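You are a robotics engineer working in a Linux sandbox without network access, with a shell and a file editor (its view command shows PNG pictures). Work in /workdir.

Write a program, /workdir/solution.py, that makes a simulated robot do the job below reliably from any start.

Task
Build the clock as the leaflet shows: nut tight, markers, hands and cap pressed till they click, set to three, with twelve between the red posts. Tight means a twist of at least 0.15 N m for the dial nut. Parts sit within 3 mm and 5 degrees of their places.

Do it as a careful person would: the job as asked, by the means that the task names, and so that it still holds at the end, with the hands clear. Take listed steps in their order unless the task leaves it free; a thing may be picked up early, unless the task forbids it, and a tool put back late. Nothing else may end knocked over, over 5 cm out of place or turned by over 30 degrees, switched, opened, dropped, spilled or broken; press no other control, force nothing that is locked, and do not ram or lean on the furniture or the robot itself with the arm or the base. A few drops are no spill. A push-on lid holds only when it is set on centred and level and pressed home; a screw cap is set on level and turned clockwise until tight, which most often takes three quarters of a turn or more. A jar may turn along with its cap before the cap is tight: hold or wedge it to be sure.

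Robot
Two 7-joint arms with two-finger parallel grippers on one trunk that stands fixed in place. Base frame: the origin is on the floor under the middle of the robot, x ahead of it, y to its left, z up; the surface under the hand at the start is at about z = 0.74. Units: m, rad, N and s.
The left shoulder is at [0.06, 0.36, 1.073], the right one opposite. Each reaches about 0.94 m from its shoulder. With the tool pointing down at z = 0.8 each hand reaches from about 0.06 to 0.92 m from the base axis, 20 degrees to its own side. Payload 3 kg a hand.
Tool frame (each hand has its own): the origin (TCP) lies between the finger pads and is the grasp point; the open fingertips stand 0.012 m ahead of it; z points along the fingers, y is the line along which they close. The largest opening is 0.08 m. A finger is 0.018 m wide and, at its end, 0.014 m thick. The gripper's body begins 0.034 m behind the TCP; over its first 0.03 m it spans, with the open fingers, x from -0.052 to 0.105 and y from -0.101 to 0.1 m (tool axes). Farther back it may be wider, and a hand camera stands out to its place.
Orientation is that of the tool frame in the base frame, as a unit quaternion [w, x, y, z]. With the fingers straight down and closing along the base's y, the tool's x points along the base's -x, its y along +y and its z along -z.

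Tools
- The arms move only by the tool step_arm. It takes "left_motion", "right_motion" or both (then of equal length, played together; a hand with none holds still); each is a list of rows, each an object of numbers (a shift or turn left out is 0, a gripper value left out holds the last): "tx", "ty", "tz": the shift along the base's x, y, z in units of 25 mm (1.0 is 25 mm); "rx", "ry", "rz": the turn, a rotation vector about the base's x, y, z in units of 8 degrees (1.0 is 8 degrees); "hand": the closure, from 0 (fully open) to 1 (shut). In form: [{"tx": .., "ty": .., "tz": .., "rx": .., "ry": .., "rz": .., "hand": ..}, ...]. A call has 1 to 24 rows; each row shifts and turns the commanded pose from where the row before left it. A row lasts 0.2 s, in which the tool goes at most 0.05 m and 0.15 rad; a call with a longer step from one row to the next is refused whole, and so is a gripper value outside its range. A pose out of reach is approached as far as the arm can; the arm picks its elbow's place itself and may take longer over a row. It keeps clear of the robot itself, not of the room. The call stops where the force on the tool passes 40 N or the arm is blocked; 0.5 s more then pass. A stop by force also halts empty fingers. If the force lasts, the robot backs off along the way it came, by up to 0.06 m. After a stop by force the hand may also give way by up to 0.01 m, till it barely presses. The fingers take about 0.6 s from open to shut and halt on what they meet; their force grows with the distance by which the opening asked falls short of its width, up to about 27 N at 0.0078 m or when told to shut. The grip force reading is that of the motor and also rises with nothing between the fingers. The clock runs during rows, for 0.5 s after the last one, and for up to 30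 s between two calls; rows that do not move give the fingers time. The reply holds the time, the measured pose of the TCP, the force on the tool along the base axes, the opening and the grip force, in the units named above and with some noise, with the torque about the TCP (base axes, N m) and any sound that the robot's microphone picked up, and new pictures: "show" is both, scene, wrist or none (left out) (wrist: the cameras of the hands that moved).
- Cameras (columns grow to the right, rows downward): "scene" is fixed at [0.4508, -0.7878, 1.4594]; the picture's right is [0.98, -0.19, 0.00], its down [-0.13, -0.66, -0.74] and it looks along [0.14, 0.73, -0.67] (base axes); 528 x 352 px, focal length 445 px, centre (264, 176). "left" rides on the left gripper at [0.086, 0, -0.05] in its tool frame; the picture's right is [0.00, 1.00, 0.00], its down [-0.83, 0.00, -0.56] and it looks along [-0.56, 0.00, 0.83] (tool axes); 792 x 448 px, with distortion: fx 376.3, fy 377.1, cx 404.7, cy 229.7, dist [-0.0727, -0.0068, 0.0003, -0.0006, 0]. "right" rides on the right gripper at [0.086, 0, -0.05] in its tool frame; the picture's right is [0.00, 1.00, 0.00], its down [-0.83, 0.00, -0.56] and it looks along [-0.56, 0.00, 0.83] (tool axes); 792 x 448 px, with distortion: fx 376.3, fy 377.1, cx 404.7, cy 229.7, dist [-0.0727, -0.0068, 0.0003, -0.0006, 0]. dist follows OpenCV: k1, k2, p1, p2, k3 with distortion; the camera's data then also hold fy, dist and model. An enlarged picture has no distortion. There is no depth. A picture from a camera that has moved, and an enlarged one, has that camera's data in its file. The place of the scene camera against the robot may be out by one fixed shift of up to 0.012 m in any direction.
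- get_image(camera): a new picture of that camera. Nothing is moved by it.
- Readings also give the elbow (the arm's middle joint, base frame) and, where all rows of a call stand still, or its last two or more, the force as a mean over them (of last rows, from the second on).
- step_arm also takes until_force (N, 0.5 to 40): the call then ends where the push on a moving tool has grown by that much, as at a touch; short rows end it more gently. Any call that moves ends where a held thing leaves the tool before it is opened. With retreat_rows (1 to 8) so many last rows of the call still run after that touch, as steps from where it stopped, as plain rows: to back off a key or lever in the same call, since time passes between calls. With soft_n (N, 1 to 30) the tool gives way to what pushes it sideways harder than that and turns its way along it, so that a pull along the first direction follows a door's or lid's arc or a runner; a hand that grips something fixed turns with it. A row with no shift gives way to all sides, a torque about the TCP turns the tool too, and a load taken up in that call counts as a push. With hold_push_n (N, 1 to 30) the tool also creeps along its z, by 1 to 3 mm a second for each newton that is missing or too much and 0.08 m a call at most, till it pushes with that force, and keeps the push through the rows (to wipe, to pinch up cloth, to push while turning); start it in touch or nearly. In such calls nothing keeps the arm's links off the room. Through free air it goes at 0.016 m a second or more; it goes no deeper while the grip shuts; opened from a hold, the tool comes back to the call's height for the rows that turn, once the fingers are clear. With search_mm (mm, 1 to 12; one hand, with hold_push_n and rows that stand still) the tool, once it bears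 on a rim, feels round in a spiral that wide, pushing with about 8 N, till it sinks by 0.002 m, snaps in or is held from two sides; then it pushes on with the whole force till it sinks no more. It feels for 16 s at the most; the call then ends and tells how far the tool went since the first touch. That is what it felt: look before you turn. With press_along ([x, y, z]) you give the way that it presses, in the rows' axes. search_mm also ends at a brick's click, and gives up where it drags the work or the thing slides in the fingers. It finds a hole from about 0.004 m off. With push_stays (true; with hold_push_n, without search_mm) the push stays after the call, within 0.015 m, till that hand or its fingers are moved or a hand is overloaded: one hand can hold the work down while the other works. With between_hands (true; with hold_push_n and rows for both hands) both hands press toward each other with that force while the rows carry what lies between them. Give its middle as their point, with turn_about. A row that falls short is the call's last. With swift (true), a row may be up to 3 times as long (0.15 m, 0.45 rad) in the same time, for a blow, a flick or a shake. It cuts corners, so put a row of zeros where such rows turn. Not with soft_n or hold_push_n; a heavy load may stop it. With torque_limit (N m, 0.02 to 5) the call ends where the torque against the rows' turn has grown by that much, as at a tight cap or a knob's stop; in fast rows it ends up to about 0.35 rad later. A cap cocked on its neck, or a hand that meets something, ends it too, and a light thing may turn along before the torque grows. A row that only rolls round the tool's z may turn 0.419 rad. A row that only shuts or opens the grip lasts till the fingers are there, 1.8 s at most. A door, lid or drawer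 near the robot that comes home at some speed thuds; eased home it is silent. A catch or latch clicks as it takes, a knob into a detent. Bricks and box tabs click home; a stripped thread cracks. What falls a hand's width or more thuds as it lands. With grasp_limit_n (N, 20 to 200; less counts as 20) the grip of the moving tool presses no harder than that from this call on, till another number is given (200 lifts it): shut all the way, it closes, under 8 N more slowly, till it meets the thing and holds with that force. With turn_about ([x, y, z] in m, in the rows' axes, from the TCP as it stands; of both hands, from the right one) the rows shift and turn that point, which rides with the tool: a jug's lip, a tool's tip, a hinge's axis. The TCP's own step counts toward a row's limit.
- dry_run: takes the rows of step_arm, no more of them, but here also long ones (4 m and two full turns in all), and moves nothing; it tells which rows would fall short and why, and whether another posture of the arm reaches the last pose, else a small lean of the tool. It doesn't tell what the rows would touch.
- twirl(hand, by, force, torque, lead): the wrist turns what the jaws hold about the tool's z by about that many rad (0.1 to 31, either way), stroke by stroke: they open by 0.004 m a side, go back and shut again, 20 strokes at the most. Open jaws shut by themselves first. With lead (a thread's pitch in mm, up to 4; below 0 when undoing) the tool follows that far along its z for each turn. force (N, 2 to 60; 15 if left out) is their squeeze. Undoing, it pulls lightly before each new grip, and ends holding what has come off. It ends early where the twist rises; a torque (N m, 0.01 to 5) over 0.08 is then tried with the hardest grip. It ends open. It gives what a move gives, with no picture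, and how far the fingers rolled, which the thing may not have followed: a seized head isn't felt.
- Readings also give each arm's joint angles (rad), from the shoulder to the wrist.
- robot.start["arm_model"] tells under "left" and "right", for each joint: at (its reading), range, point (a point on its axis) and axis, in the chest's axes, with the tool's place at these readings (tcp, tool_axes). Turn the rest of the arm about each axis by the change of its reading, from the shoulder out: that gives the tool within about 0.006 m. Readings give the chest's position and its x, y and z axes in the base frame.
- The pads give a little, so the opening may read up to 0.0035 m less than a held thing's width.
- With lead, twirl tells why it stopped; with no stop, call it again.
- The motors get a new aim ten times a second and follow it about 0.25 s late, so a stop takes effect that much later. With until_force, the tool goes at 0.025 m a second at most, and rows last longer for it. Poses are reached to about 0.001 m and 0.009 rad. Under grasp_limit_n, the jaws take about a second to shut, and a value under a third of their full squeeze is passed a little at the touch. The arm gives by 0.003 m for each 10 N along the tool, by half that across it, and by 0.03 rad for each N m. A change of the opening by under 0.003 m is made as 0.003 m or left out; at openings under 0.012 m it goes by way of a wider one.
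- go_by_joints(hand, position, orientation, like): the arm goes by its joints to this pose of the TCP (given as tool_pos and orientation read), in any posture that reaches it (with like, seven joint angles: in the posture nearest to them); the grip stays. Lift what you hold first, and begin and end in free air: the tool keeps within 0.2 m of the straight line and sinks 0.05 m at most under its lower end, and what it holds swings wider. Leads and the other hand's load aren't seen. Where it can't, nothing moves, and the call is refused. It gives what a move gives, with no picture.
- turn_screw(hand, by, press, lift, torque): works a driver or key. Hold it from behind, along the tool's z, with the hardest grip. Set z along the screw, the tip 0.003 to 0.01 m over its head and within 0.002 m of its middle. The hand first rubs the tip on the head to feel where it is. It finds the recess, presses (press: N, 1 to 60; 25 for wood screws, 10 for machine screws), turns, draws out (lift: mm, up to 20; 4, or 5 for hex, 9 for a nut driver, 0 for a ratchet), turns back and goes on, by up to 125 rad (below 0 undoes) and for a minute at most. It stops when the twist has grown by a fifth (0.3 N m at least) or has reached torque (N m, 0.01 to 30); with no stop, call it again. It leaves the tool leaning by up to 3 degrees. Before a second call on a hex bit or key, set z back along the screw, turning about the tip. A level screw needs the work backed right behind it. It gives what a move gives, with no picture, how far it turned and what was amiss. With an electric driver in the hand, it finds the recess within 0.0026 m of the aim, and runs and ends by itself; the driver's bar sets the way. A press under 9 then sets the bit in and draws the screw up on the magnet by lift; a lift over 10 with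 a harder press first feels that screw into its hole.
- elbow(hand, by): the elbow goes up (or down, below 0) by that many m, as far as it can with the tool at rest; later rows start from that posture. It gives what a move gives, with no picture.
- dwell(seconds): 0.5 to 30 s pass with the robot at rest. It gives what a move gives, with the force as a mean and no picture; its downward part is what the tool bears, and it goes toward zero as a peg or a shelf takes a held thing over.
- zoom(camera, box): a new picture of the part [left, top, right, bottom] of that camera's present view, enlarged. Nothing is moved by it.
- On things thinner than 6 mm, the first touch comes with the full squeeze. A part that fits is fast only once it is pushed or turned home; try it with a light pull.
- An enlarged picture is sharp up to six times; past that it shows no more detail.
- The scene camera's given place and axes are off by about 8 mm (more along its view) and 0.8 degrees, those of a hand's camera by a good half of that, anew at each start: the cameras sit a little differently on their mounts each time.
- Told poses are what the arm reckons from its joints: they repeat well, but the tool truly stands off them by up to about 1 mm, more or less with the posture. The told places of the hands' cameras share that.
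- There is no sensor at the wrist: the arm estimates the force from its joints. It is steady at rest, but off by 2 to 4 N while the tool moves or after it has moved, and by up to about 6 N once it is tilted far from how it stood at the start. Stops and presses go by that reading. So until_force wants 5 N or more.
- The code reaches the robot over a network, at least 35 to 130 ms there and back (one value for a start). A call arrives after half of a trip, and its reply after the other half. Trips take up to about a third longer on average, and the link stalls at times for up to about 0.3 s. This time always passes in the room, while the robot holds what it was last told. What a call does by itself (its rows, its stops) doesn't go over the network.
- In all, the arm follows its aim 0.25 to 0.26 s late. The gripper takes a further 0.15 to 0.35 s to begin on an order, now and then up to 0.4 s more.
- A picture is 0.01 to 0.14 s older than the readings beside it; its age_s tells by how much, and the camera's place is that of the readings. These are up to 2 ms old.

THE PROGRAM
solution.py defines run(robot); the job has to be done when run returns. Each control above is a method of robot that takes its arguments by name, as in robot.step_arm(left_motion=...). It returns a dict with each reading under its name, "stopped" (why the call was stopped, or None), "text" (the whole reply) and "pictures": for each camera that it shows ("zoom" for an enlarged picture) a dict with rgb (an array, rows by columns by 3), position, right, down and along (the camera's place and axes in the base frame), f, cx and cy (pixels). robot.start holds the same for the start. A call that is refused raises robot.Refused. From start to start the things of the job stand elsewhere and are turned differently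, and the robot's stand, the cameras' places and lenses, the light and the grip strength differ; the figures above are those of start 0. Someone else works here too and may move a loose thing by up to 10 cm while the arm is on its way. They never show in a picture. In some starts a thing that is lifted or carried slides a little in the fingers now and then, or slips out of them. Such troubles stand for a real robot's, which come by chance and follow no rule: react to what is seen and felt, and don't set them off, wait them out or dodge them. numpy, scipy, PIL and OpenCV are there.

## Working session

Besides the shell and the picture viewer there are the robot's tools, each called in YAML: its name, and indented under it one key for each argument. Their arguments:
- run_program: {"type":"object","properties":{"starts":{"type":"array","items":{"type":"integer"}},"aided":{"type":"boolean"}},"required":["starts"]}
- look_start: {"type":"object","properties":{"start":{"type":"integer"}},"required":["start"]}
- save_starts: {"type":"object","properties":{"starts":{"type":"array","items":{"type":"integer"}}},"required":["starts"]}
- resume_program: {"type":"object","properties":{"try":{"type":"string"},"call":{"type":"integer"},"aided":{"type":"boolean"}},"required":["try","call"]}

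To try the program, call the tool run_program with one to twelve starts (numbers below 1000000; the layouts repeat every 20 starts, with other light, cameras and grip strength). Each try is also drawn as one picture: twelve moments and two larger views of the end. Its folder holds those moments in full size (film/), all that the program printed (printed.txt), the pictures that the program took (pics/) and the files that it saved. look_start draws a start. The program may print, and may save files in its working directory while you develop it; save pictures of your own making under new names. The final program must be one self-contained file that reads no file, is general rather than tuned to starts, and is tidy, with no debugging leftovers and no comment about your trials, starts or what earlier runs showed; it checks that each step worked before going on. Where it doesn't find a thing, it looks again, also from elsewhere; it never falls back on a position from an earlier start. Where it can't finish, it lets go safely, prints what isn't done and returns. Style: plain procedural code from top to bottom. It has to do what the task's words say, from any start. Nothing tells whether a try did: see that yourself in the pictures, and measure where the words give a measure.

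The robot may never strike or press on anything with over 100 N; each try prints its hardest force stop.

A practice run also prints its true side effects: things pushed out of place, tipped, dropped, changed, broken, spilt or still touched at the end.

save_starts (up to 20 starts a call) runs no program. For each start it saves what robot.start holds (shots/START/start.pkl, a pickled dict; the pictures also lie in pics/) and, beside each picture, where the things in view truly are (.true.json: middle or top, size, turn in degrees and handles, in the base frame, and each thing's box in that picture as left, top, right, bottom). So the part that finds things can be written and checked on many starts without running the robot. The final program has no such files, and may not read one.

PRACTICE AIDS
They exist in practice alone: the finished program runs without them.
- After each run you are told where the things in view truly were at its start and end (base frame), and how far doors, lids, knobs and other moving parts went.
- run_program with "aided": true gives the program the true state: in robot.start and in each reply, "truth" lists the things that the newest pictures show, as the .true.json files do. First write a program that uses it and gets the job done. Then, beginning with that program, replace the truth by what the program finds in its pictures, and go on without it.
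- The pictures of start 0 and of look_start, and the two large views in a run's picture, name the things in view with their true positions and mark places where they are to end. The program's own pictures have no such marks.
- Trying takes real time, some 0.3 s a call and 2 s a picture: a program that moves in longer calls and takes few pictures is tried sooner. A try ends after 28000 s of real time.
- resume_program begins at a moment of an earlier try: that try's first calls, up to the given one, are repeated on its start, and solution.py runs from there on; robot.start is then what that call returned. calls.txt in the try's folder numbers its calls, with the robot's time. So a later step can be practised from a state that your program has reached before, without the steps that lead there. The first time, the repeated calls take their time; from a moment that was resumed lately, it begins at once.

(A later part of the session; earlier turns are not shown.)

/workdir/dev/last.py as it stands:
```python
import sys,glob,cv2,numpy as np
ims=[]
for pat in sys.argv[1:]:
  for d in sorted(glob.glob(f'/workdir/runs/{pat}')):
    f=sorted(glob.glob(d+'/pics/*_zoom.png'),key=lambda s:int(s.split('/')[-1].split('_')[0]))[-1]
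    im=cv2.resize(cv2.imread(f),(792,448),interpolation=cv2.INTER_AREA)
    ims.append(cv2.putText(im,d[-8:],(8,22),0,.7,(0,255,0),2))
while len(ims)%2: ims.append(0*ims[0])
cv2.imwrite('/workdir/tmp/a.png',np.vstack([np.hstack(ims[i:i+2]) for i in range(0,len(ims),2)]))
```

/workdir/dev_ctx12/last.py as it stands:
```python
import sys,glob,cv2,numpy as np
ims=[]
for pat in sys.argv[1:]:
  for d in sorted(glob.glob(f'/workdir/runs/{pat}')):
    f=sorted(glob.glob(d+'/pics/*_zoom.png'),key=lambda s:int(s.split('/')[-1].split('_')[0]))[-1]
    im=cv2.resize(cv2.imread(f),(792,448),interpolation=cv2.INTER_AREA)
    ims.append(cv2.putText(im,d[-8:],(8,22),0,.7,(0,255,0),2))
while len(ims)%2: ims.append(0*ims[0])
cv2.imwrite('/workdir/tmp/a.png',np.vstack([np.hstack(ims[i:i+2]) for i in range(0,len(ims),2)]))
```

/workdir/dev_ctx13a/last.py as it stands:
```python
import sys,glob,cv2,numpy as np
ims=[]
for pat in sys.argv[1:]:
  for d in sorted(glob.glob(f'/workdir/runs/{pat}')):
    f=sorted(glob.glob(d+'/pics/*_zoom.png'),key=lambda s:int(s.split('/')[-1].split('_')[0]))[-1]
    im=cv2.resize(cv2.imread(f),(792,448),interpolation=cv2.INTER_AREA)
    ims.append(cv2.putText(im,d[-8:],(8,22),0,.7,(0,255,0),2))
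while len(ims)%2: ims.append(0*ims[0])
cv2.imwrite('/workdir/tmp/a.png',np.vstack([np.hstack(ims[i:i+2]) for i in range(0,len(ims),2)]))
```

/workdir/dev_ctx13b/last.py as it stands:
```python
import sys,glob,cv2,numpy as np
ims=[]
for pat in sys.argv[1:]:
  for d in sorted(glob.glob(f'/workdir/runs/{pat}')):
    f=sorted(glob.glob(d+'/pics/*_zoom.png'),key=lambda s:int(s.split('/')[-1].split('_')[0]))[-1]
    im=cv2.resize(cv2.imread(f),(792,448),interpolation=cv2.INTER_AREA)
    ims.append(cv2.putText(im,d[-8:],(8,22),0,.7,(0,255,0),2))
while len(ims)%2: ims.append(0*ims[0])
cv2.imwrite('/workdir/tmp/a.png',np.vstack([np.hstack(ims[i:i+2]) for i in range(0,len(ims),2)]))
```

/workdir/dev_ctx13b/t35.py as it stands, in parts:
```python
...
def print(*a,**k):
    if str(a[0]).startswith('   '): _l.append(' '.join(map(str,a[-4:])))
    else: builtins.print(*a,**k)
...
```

run_program:
  starts: [235,236,240,241,242,243,245,249,250,251]

```text
start 235: the program ran to its end; ended at 1104 s after 751 calls; force stops 0; side effects: none; picture: runs/083_start235/film.png
truly, at the start (base frame, m): clock cradle middle [0.603, -0.171, 0.772], turned 88.0 degrees; clock movement middle [0.477, -0.346, 0.779], turned -90.0 degrees; rubber washer middle [0.622, 0.212, 0.758], turned -86.0 degrees; poured panel middle [0.638, -0.405, 0.792], turned -90.0 degrees; brass washer middle [0.626, 0.158, 0.757], turned -86.0 degrees; dial nut middle [0.63, 0.103, 0.753], turned -86.0 degrees; large marker middle [0.468, 0.201, 0.761], turned -86.0 degrees; small marker middle [0.512, 0.204, 0.761], turned -86.0 degrees; small marker middle [0.515, 0.158, 0.761], turned -86.0 degrees; large marker middle [0.471, 0.155, 0.761], turned -86.0 degrees; small marker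 middle [0.518, 0.112, 0.761], turned -86.0 degrees; small marker middle [0.521, 0.066, 0.761], turned -86.0 degrees; large marker middle [0.474, 0.109, 0.761], turned -86.0 degrees; small marker middle [0.555, 0.207, 0.761], turned -86.0 degrees; small marker middle [0.559, 0.161, 0.761], turned -86.0 degrees; large marker middle [0.477, 0.063, 0.761], turned -86.0 degrees
truly, at the end (base frame, m): clock cradle middle [0.603, -0.171, 0.772], turned 88.0 degrees; clock movement middle [0.593, -0.171, 0.804], turned 87.0 degrees; rubber washer middle [0.603, -0.171, 0.792], turned -90.0 degrees; poured panel middle [0.603, -0.171, 0.797], turned -92.0 degrees; brass washer middle [0.603, -0.171, 0.801], turned -87.0 degrees; dial nut middle [0.603, -0.171, 0.807], turned -110.0 degrees; large marker middle [0.676, -0.173, 0.802], turned -86.0 degrees; small marker middle [0.541, -0.132, 0.802], turned -86.0 degrees; small marker middle [0.569, -0.106, 0.802], turned -85.0 degrees; large marker middle [0.6, -0.244, 0.802], turned -86.0 degrees; small marker middle [0.538, -0.205, 0.802], turned -85.0 degrees; small marker middle [0.637, -0.235, 0.802], turned -86.0 degrees; large marker middle [0.605, -0.098, 0.802], turned -86.0 degrees; small marker middle [0.564, -0.233, 0.802], turned -86.0 degrees; small marker middle [0.667, -0.137, 0.802], turned -86.0 degrees; large marker middle [0.53, -0.168, 0.802], turned -85.0 degrees
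The hour hand is 0.5 degrees off 3.
The minute hand is 0.2 degrees off 12.
The clock is built and set to three.

start 236: the program ran to its end; ended at 1067 s after 727 calls; force stops 1, the hardest at 40 N; side effects: none; picture: runs/083_start236/film.png
truly, at the start (base frame, m): clock cradle middle [0.523, -0.06, 0.772], turned -171.0 degrees; clock movement middle [0.442, -0.298, 0.779], turned -100.0 degrees; rubber washer middle [0.56, 0.264, 0.758], turned -90.0 degrees; poured panel middle [0.59, -0.385, 0.792], turned -100.0 degrees; brass washer middle [0.56, 0.21, 0.757], turned -90.0 degrees; dial nut middle [0.56, 0.155, 0.753], turned -90.0 degrees; large marker middle [0.405, 0.264, 0.761], turned -90.0 degrees; small marker middle [0.449, 0.264, 0.761], turned -90.0 degrees; small marker middle [0.449, 0.218, 0.761], turned -90.0 degrees; large marker middle [0.405, 0.218, 0.761], turned -90.0 degrees; small marker middle [0.449, 0.172, 0.761], turned -90.0 degrees; small marker middle [0.449, 0.126, 0.761], turned -90.0 degrees; large marker middle [0.405, 0.172, 0.761], turned -90.0 degrees; small marker middle [0.493, 0.264, 0.761], turned -90.0 degrees; small marker middle [0.493, 0.218, 0.761], turned -90.0 degrees; large marker middle [0.405, 0.126, 0.761], turned -90.0 degrees
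truly, at the end (base frame, m): clock cradle middle [0.523, -0.061, 0.772], turned -171.0 degrees; clock movement middle [0.524, -0.07, 0.804], turned -171.0 degrees; rubber washer middle [0.523, -0.061, 0.792], turned -90.0 degrees; poured panel middle [0.523, -0.06, 0.797], turned -81.0 degrees; brass washer middle [0.523, -0.06, 0.801], turned -90.0 degrees; dial nut middle [0.523, -0.061, 0.807], turned -97.0 degrees; large marker middle [0.595, -0.048, 0.802], turned -90.0 degrees; small marker middle [0.497, -0.129, 0.802], turned -90.0 degrees; small marker middle [0.466, -0.107, 0.802], turned -90.0 degrees; large marker middle [0.535, -0.132, 0.802], turned -90.0 degrees; small marker middle [0.454, -0.035, 0.802], turned -90.0 degrees; small marker middle [0.476, -0.004, 0.802], turned -45.0 degrees; large marker middle [0.511, 0.012, 0.802], turned -91.0 degrees; small marker middle [0.569, -0.117, 0.802], turned -90.0 degrees; small marker middle [0.591, -0.086, 0.802], turned -90.0 degrees; large marker middle [0.451, -0.072, 0.802], turned -76.0 degrees
The hour hand is 0.4 degrees off 3.
The minute hand is 0.3 degrees off 12.
The clock is built and set to three.

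start 240: the program ran to its end; ended at 1381 s after 883 calls; force stops 0; side effects: none; picture: runs/083_start240/film.png
truly, at the start (base frame, m): clock cradle middle [0.66, -0.115, 0.772], turned -81.0 degrees; clock movement middle [0.486, -0.291, 0.779], turned 26.0 degrees; rubber washer middle [0.664, 0.209, 0.758], turned -87.0 degrees; poured panel middle [0.685, -0.371, 0.792], turned -92.0 degrees; brass washer middle [0.667, 0.155, 0.757], turned -87.0 degrees; dial nut middle [0.67, 0.1, 0.753], turned -87.0 degrees; large marker middle [0.51, 0.201, 0.761], turned -87.0 degrees; small marker middle [0.554, 0.203, 0.761], turned -87.0 degrees; small marker middle [0.556, 0.157, 0.761], turned -87.0 degrees; large marker middle [0.512, 0.155, 0.761], turned -87.0 degrees; small marker middle [0.558, 0.111, 0.761], turned -87.0 degrees; small marker middle [0.561, 0.065, 0.761], turned -87.0 degrees; large marker middle [0.514, 0.109, 0.761], turned -87.0 degrees; small marker middle [0.597, 0.205, 0.761], turned -87.0 degrees; small marker middle [0.6, 0.159, 0.761], turned -87.0 degrees; large marker middle [0.517, 0.063, 0.761], turned -87.0 degrees
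truly, at the end (base frame, m): clock cradle middle [0.66, -0.116, 0.772], turned -81.0 degrees; clock movement middle [0.669, -0.115, 0.804], turned -81.0 degrees; rubber washer middle [0.659, -0.116, 0.792], turned -147.0 degrees; poured panel middle [0.659, -0.116, 0.797], turned -81.0 degrees; brass washer middle [0.66, -0.116, 0.801], turned -86.0 degrees; dial nut middle [0.659, -0.116, 0.807], turned -110.0 degrees; large marker middle [0.731, -0.104, 0.802], turned -87.0 degrees; small marker middle [0.716, -0.07, 0.802], turned -84.0 degrees; small marker middle [0.603, -0.162, 0.802], turned -87.0 degrees; large marker middle [0.587, -0.128, 0.802], turned -87.0 degrees; small marker middle [0.634, -0.184, 0.802], turned -86.0 degrees; small marker middle [0.706, -0.172, 0.802], turned -57.0 degrees; large marker middle [0.648, -0.044, 0.802], turned -86.0 degrees; small marker middle [0.685, -0.048, 0.802], turned -87.0 degrees; small marker middle [0.613, -0.059, 0.802], turned -87.0 degrees; large marker middle [0.671, -0.188, 0.802], turned -86.0 degrees
Trouble with the rubber washer: the rubber washer slipped out of the fingers
The hour hand is 0.8 degrees off 3.
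The minute hand is 0.2 degrees off 12.
The clock is built and set to three.

start 241: the program ran to its end; ended at 1193 s after 800 calls; force stops 0; side effects: none; picture: runs/083_start241/film.png
truly, at the start (base frame, m): clock cradle middle [0.484, -0.016, 0.772], turned 10.0 degrees; clock movement middle [0.415, -0.238, 0.779], turned -87.0 degrees; rubber washer middle [0.548, 0.3, 0.758], turned -91.0 degrees; poured panel middle [0.586, -0.303, 0.792], turned -86.0 degrees; brass washer middle [0.547, 0.246, 0.757], turned -91.0 degrees; dial nut middle [0.546, 0.191, 0.753], turned -91.0 degrees; large marker middle [0.393, 0.303, 0.761], turned -91.0 degrees; small marker middle [0.437, 0.302, 0.761], turned -91.0 degrees; small marker middle [0.436, 0.256, 0.761], turned -91.0 degrees; large marker middle [0.392, 0.257, 0.761], turned -91.0 degrees; small marker middle [0.436, 0.21, 0.761], turned -91.0 degrees; small marker middle [0.435, 0.164, 0.761], turned -91.0 degrees; large marker middle [0.392, 0.211, 0.761], turned -91.0 degrees; small marker middle [0.481, 0.301, 0.761], turned -91.0 degrees; small marker middle [0.48, 0.255, 0.761], turned -91.0 degrees; large marker middle [0.391, 0.165, 0.761], turned -91.0 degrees
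truly, at the end (base frame, m): clock cradle middle [0.484, -0.016, 0.772], turned 10.0 degrees; clock movement middle [0.483, -0.007, 0.804], turned 10.0 degrees; rubber washer middle [0.485, -0.017, 0.792], turned -94.0 degrees; poured panel middle [0.484, -0.015, 0.797], turned -80.0 degrees; brass washer middle [0.484, -0.016, 0.801], turned -92.0 degrees; dial nut middle [0.484, -0.016, 0.807], turned -147.0 degrees; large marker middle [0.472, 0.056, 0.802], turned -91.0 degrees; small marker middle [0.428, -0.062, 0.802], turned -91.0 degrees; small marker middle [0.437, 0.04, 0.802], turned -91.0 degrees; large marker middle [0.412, -0.028, 0.802], turned -91.0 degrees; small marker middle [0.416, 0.01, 0.802], turned -115.0 degrees; small marker middle [0.459, -0.084, 0.802], turned -46.0 degrees; large marker middle [0.497, -0.087, 0.802], turned -98.0 degrees; small marker middle [0.54, 0.031, 0.802], turned -91.0 degrees; small marker middle [0.509, 0.053, 0.802], turned -90.0 degrees; large marker middle [0.556, -0.003, 0.802], turned -61.0 degrees
Trouble with the movement: the movement slipped out of the fingers
The hour hand is 1.1 degrees off 3.
The minute hand is 0.7 degrees off 12.
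The clock is built and set to three.

start 242: the program ran to its end; ended at 1090 s after 756 calls; force stops 0; side effects: none; picture: runs/083_start242/film.png
truly, at the start (base frame, m): clock cradle middle [0.593, -0.065, 0.772], turned 83.0 degrees; clock movement middle [0.432, -0.261, 0.779], turned 56.0 degrees; rubber washer middle [0.62, 0.252, 0.758], turned -93.0 degrees; poured panel middle [0.63, -0.315, 0.792], turned -90.0 degrees; brass washer middle [0.616, 0.198, 0.757], turned -93.0 degrees; dial nut middle [0.613, 0.143, 0.753], turned -93.0 degrees; large marker middle [0.465, 0.261, 0.761], turned -93.0 degrees; small marker middle [0.509, 0.258, 0.761], turned -93.0 degrees; small marker middle [0.506, 0.212, 0.761], turned -93.0 degrees; large marker middle [0.462, 0.215, 0.761], turned -93.0 degrees; small marker middle [0.503, 0.167, 0.761], turned -93.0 degrees; small marker middle [0.501, 0.121, 0.761], turned -93.0 degrees; large marker middle [0.459, 0.169, 0.761], turned -93.0 degrees; small marker middle [0.553, 0.256, 0.761], turned -93.0 degrees; small marker middle [0.55, 0.21, 0.761], turned -93.0 degrees; large marker middle [0.457, 0.123, 0.761], turned -93.0 degrees
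truly, at the end (base frame, m): clock cradle middle [0.59, -0.065, 0.772], turned 83.0 degrees; clock movement middle [0.58, -0.064, 0.804], turned 83.0 degrees; rubber washer middle [0.589, -0.065, 0.792], turned -100.0 degrees; poured panel middle [0.59, -0.065, 0.797], turned -97.0 degrees; brass washer middle [0.589, -0.066, 0.801], turned -93.0 degrees; dial nut middle [0.589, -0.065, 0.807], turned -117.0 degrees; large marker middle [0.662, -0.074, 0.802], turned -95.0 degrees; small marker middle [0.523, -0.094, 0.802], turned -94.0 degrees; small marker middle [0.546, -0.124, 0.802], turned -96.0 degrees; large marker middle [0.581, -0.138, 0.802], turned -94.0 degrees; small marker middle [0.561, 0.002, 0.802], turned -94.0 degrees; small marker middle [0.531, -0.022, 0.802], turned -64.0 degrees; large marker middle [0.598, 0.007, 0.802], turned -95.0 degrees; small marker middle [0.648, -0.109, 0.802], turned -95.0 degrees; small marker middle [0.657, -0.036, 0.802], turned -94.0 degrees; large marker middle [0.517, -0.057, 0.802], turned -95.0 degrees
The hour hand is 0.6 degrees off 3.
The minute hand is 1.3 degrees off 12.
The clock is built and set to three.

start 243: the program ran to its end; ended at 1127 s after 778 calls; force stops 0; side effects: none; picture: runs/083_start243/film.png
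truly, at the start (base frame, m): clock cradle middle [0.636, -0.062, 0.772], turned 4.0 degrees; clock movement middle [0.566, -0.305, 0.779], turned 93.0 degrees; rubber washer middle [0.713, 0.261, 0.758], turned -89.0 degrees; poured panel middle [0.739, -0.35, 0.792], turned -95.0 degrees; brass washer middle [0.714, 0.207, 0.757], turned -89.0 degrees; dial nut middle [0.714, 0.152, 0.753], turned -89.0 degrees; large marker middle [0.558, 0.259, 0.761], turned -89.0 degrees; small marker middle [0.602, 0.259, 0.761], turned -89.0 degrees; small marker middle [0.603, 0.213, 0.761], turned -89.0 degrees; large marker middle [0.559, 0.213, 0.761], turned -89.0 degrees; small marker middle [0.603, 0.167, 0.761], turned -89.0 degrees; small marker middle [0.604, 0.121, 0.761], turned -89.0 degrees; large marker middle [0.559, 0.167, 0.761], turned -89.0 degrees; small marker middle [0.646, 0.26, 0.761], turned -89.0 degrees; small marker middle [0.647, 0.214, 0.761], turned -89.0 degrees; large marker middle [0.56, 0.121, 0.761], turned -89.0 degrees
truly, at the end (base frame, m): clock cradle middle [0.635, -0.062, 0.772], turned 5.0 degrees; clock movement middle [0.635, -0.052, 0.804], turned 5.0 degrees; rubber washer middle [0.636, -0.061, 0.792], turned -91.0 degrees; poured panel middle [0.636, -0.061, 0.797], turned -85.0 degrees; brass washer middle [0.636, -0.061, 0.801], turned -89.0 degrees; dial nut middle [0.636, -0.062, 0.807], turned -80.0 degrees; large marker middle [0.709, -0.055, 0.802], turned -89.0 degrees; small marker middle [0.696, -0.019, 0.802], turned -90.0 degrees; small marker middle [0.667, 0.005, 0.802], turned -89.0 degrees; large marker middle [0.642, -0.134, 0.802], turned -89.0 degrees; small marker middle [0.57, -0.03, 0.802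], turned -89.0 degrees; small marker middle [0.594, -0.001, 0.802], turned -29.0 degrees; large marker middle [0.63, 0.012, 0.802], turned -89.0 degrees; small marker middle [0.702, -0.092, 0.802], turned -90.0 degrees; small marker middle [0.678, -0.121, 0.802], turned -87.0 degrees; large marker middle [0.563, -0.067, 0.802], turned -45.0 degrees
The hour hand is 1.2 degrees off 3.
The minute hand is 0.1 degrees off 12.
The clock is built and set to three.

start 245: the program ran to its end; ended at 1116 s after 739 calls; force stops 1, the hardest at 40 N; side effects: none; picture: runs/083_start245/film.png
truly, at the start (base frame, m): clock cradle middle [0.682, -0.064, 0.772], turned 100.0 degrees; clock movement middle [0.457, -0.304, 0.777], turned 18.0 degrees; rubber washer middle [0.651, 0.261, 0.758], turned -88.0 degrees; poured panel middle [0.682, -0.353, 0.792], turned -87.0 degrees; brass washer middle [0.652, 0.207, 0.757], turned -88.0 degrees; dial nut middle [0.654, 0.152, 0.753], turned -88.0 degrees; large marker middle [0.496, 0.257, 0.761], turned -88.0 degrees; small marker middle [0.54, 0.258, 0.761], turned -88.0 degrees; small marker middle [0.541, 0.212, 0.761], turned -88.0 degrees; large marker middle [0.497, 0.211, 0.761], turned -88.0 degrees; small marker middle [0.542, 0.166, 0.761], turned -88.0 degrees; small marker middle [0.543, 0.12, 0.761], turned -88.0 degrees; large marker middle [0.498, 0.165, 0.761], turned -88.0 degrees; small marker middle [0.584, 0.259, 0.761], turned -88.0 degrees; small marker middle [0.585, 0.213, 0.761], turned -88.0 degrees; large marker middle [0.499, 0.119, 0.761], turned -88.0 degrees
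truly, at the end (base frame, m): clock cradle middle [0.682, -0.064, 0.772], turned 100.0 degrees; rubber washer middle [0.682, -0.063, 0.792], turned -94.0 degrees; poured panel middle [0.682, -0.064, 0.797], turned -80.0 degrees; brass washer middle [0.682, -0.064, 0.801], turned -88.0 degrees; dial nut middle [0.682, -0.064, 0.807], turned -109.0 degrees; large marker middle [0.669, 0.008, 0.802], turned -89.0 degrees; small marker middle [0.626, -0.111, 0.802], turned -88.0 degrees; small marker middle [0.635, -0.008, 0.802], turned -88.0 degrees; large marker middle [0.695, -0.135, 0.802], turned -89.0 degrees; small marker middle [0.729, -0.119, 0.802], turned -88.0 degrees; small marker middle [0.613, -0.039, 0.802], turned -74.0 degrees; large marker middle [0.754, -0.051, 0.802], turned -89.0 degrees; small marker middle [0.738, -0.016, 0.802], turned -89.0 degrees; small marker middle [0.657, -0.132, 0.802], turned -89.0 degrees; large marker middle [0.61, -0.076, 0.802], turned -89.0 degrees; small marker middle [0.707, 0.005, 0.802], turned -89.0 degrees
The hour hand is 0.7 degrees off 3.
The minute hand is 0.0 degrees off 12.
The clock is built and set to three.

start 249: the program ran to its end; ended at 1167 s after 763 calls; force stops 0; side effects: none; picture: runs/083_start249/film.png
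truly, at the start (base frame, m): clock cradle middle [0.652, -0.119, 0.772], turned 98.0 degrees; clock movement middle [0.535, -0.345, 0.779], turned -95.0 degrees; rubber washer middle [0.671, 0.208, 0.758], turned -93.0 degrees; poured panel middle [0.689, -0.42, 0.792], turned -95.0 degrees; brass washer middle [0.668, 0.154, 0.757], turned -93.0 degrees; dial nut middle [0.665, 0.099, 0.753], turned -93.0 degrees; large marker middle [0.516, 0.215, 0.761], turned -93.0 degrees; small marker middle [0.56, 0.213, 0.761], turned -93.0 degrees; small marker middle [0.558, 0.167, 0.761], turned -93.0 degrees; large marker middle [0.514, 0.169, 0.761], turned -93.0 degrees; small marker middle [0.555, 0.121, 0.761], turned -93.0 degrees; small marker middle [0.553, 0.075, 0.761], turned -93.0 degrees; large marker middle [0.511, 0.123, 0.761], turned -93.0 degrees; small marker middle [0.604, 0.211, 0.761], turned -93.0 degrees; small marker middle [0.602, 0.165, 0.761], turned -93.0 degrees; large marker middle [0.509, 0.077, 0.761], turned -93.0 degrees
truly, at the end (base frame, m): clock cradle middle [0.651, -0.12, 0.772], turned 97.0 degrees; clock movement middle [0.642, -0.121, 0.804], turned 96.0 degrees; rubber washer middle [0.651, -0.119, 0.792], turned -96.0 degrees; poured panel middle [0.651, -0.12, 0.797], turned -83.0 degrees; brass washer middle [0.651, -0.12, 0.801], turned -93.0 degrees; dial nut middle [0.652, -0.12, 0.807], turned -115.0 degrees; large marker middle [0.723, -0.111, 0.802], turned -93.0 degrees; small marker middle [0.709, -0.076, 0.802], turned -93.0 degrees; small marker middle [0.606, -0.062, 0.802], turned -94.0 degrees; large marker middle [0.641, -0.048, 0.802], turned -97.0 degrees; small marker middle [0.718, -0.148, 0.802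], turned -94.0 degrees; small marker middle [0.695, -0.178, 0.802], turned -63.0 degrees; large marker middle [0.66, -0.193, 0.802], turned -101.0 degrees; small marker middle [0.679, -0.053, 0.802], turned -93.0 degrees; small marker middle [0.623, -0.188, 0.802], turned -133.0 degrees; large marker middle [0.578, -0.13, 0.802], turned -93.0 degrees
The hour hand is 0.0 degrees off 3.
The minute hand is 2.7 degrees off 12.
The clock is built and set to three.

start 250: the program ran to its end; ended at 1081 s after 729 calls; force stops 0; side effects: none; picture: runs/083_start250/film.png
truly, at the start (base frame, m): clock cradle middle [0.512, -0.119, 0.772], turned 91.0 degrees; clock movement middle [0.336, -0.294, 0.779], turned -50.0 degrees; rubber washer middle [0.54, 0.207, 0.758], turned -97.0 degrees; poured panel middle [0.532, -0.365, 0.792], turned -92.0 degrees; brass washer middle [0.534, 0.153, 0.757], turned -97.0 degrees; dial nut middle [0.544, 0.098, 0.753], turned 121.0 degrees; large marker middle [0.387, 0.225, 0.761], turned -97.0 degrees; small marker middle [0.43, 0.22, 0.761], turned -97.0 degrees; small marker middle [0.425, 0.174, 0.761], turned -97.0 degrees; large marker middle [0.381, 0.179, 0.761], turned -97.0 degrees; small marker middle [0.42, 0.129, 0.761], turned -97.0 degrees; small marker middle [0.414, 0.083, 0.761], turned -97.0 degrees; large marker middle [0.376, 0.134, 0.761], turned -97.0 degrees; small marker middle [0.474, 0.215, 0.761], turned -97.0 degrees; small marker middle [0.469, 0.169, 0.761], turned -97.0 degrees; large marker middle [0.37, 0.088, 0.761], turned -97.0 degrees
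truly, at the end (base frame, m): clock cradle middle [0.512, -0.119, 0.772], turned 91.0 degrees; rubber washer middle [0.512, -0.119, 0.792], turned -99.0 degrees; poured panel middle [0.512, -0.118, 0.797], turned -88.0 degrees; brass washer middle [0.512, -0.119, 0.801], turned -96.0 degrees; dial nut middle [0.511, -0.119, 0.807], turned 99.0 degrees; large marker middle [0.585, -0.116, 0.802], turned -97.0 degrees; small marker middle [0.449, -0.157, 0.802], turned -99.0 degrees; small marker middle [0.447, -0.084, 0.802], turned -97.0 degrees; large marker middle [0.439, -0.12, 0.802], turned -97.0 degrees; small marker middle [0.473, -0.056, 0.802], turned -97.0 degrees; small marker middle [0.574, -0.08, 0.802], turned -67.0 degrees; large marker middle [0.51, -0.045, 0.802], turned -97.0 degrees; small marker middle [0.55, -0.181, 0.802], turned -97.0 degrees; small marker middle [0.576, -0.153, 0.802], turned -99.0 degrees; large marker middle [0.514, -0.191, 0.802], turned -97.0 degrees; small marker middle [0.546, -0.054, 0.802], turned -97.0 degrees
The hour hand is 0.3 degrees off 3.
The minute hand is 1.4 degrees off 12.
The clock is built and set to three.

start 251: the program ran to its end; ended at 1083 s after 755 calls; force stops 0; side effects: none; picture: runs/083_start251/film.png
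truly, at the start (base frame, m): clock cradle middle [0.619, -0.106, 0.772], turned -2.0 degrees; clock movement middle [0.489, -0.32, 0.779], turned -10.0 degrees; rubber washer middle [0.599, 0.205, 0.758], turned -88.0 degrees; poured panel middle [0.629, -0.403, 0.792], turned -100.0 degrees; brass washer middle [0.601, 0.151, 0.757], turned -88.0 degrees; dial nut middle [0.603, 0.096, 0.753], turned -88.0 degrees; large marker middle [0.444, 0.199, 0.761], turned -88.0 degrees; small marker middle [0.488, 0.201, 0.761], turned -88.0 degrees; small marker middle [0.49, 0.155, 0.761], turned -88.0 degrees; large marker middle [0.446, 0.153, 0.761], turned -88.0 degrees; small marker middle [0.491, 0.109, 0.761], turned -88.0 degrees; small marker middle [0.493, 0.063, 0.761], turned -88.0 degrees; large marker middle [0.447, 0.107, 0.761], turned -88.0 degrees; small marker middle [0.532, 0.202, 0.761], turned -88.0 degrees; small marker middle [0.534, 0.156, 0.761], turned -88.0 degrees; large marker middle [0.449, 0.061, 0.761], turned -88.0 degrees
truly, at the end (base frame, m): clock cradle middle [0.619, -0.106, 0.772], turned -2.0 degrees; rubber washer middle [0.619, -0.106, 0.792], turned -92.0 degrees; poured panel middle [0.619, -0.106, 0.797], turned -92.0 degrees; brass washer middle [0.619, -0.107, 0.801], turned -88.0 degrees; dial nut middle [0.619, -0.106, 0.807], turned -155.0 degrees; large marker middle [0.692, -0.109, 0.802], turned -88.0 degrees; small marker middle [0.681, -0.145, 0.802], turned -86.0 degrees; small marker middle [0.653, -0.171, 0.802], turned -87.0 degrees; large marker middle [0.546, -0.104, 0.802], turned -88.0 degrees; small marker middle [0.557, -0.068, 0.802], turned -87.0 degrees; small marker middle [0.584, -0.042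, 0.802], turned -88.0 degrees; large marker middle [0.616, -0.179, 0.802], turned -87.0 degrees; small marker middle [0.657, -0.045, 0.802], turned -88.0 degrees; small marker middle [0.683, -0.072, 0.802], turned -88.0 degrees; large marker middle [0.621, -0.033, 0.802], turned -88.0 degrees; small marker middle [0.554, -0.141, 0.802], turned -88.0 degrees
The hour hand is 0.2 degrees off 3.
The minute hand is 1.7 degrees off 12.
The clock is built and set to three.
```

```bash
cd /workdir && python3 dev/last.py '083_*' && python3 -c "
import cv2;print(cv2.imread('/workdir/tmp/a.png').shape)"; cmp tmp/final_v3.py solution.py && echo same; grep -h "Trouble" runs/083_*/printed.txt
```

```text
(2240, 1584, 3)
same
Trouble with the rubber washer: the rubber washer slipped out of the fingers
Trouble with the movement: the movement slipped out of the fingers
```

View /workdir/tmp/a.png

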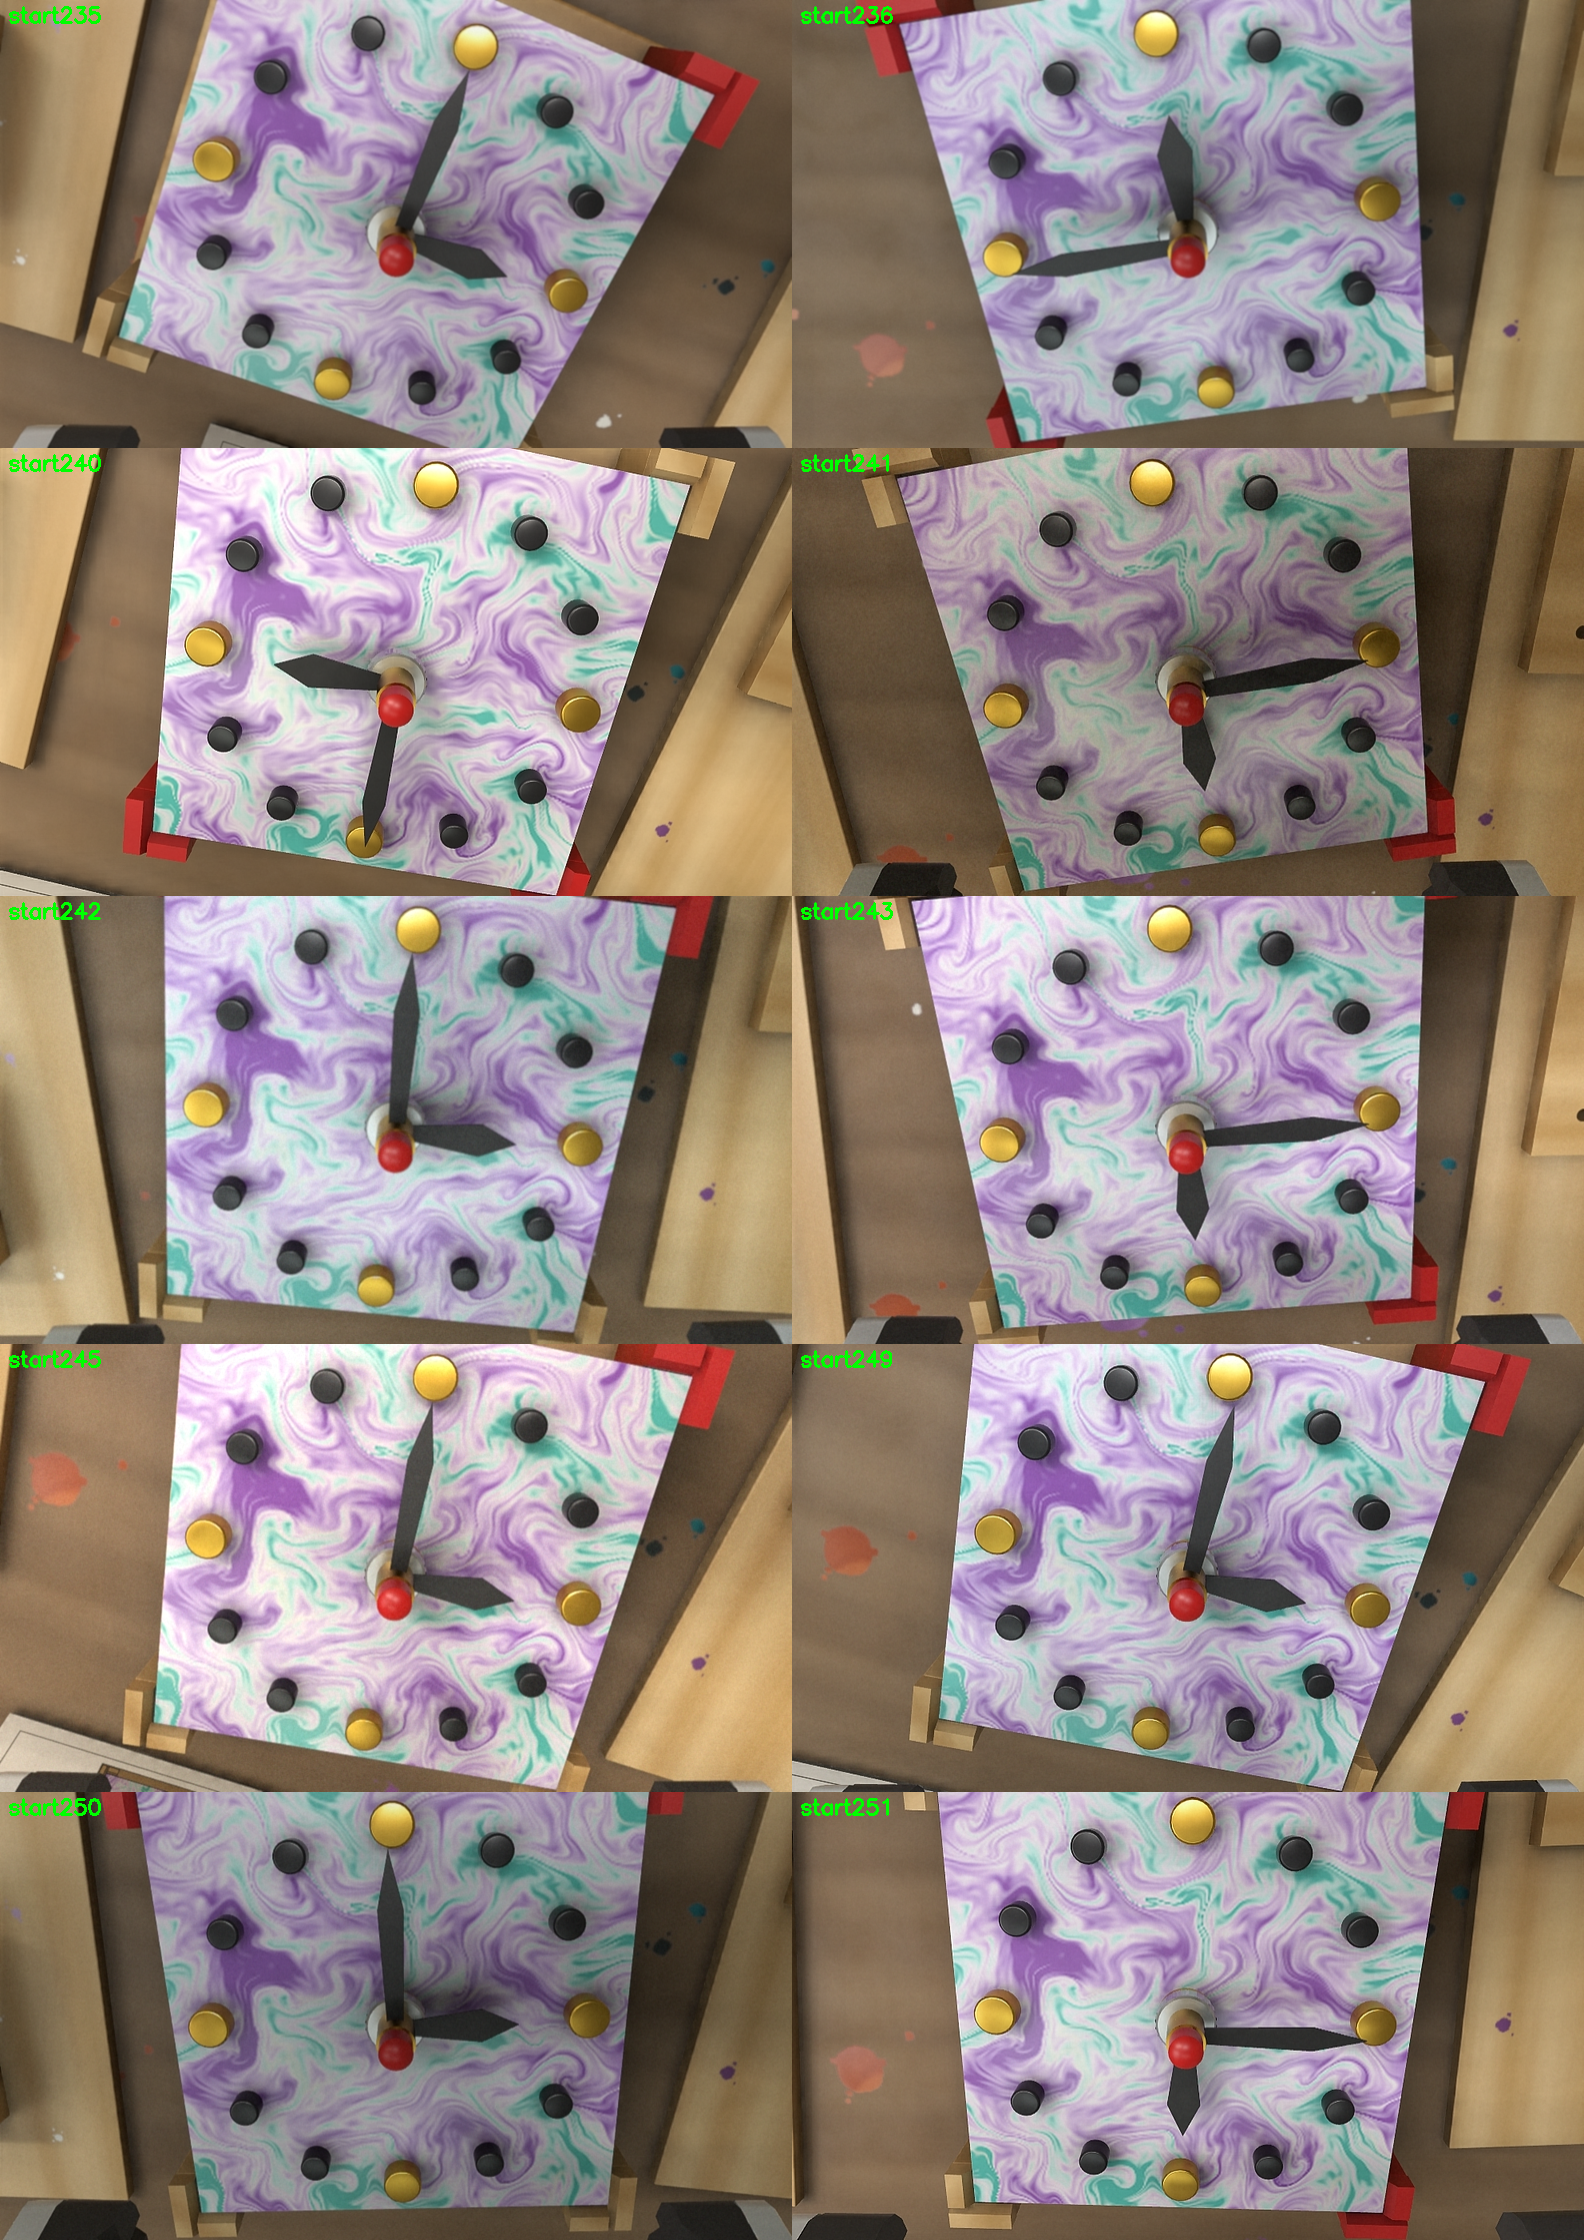

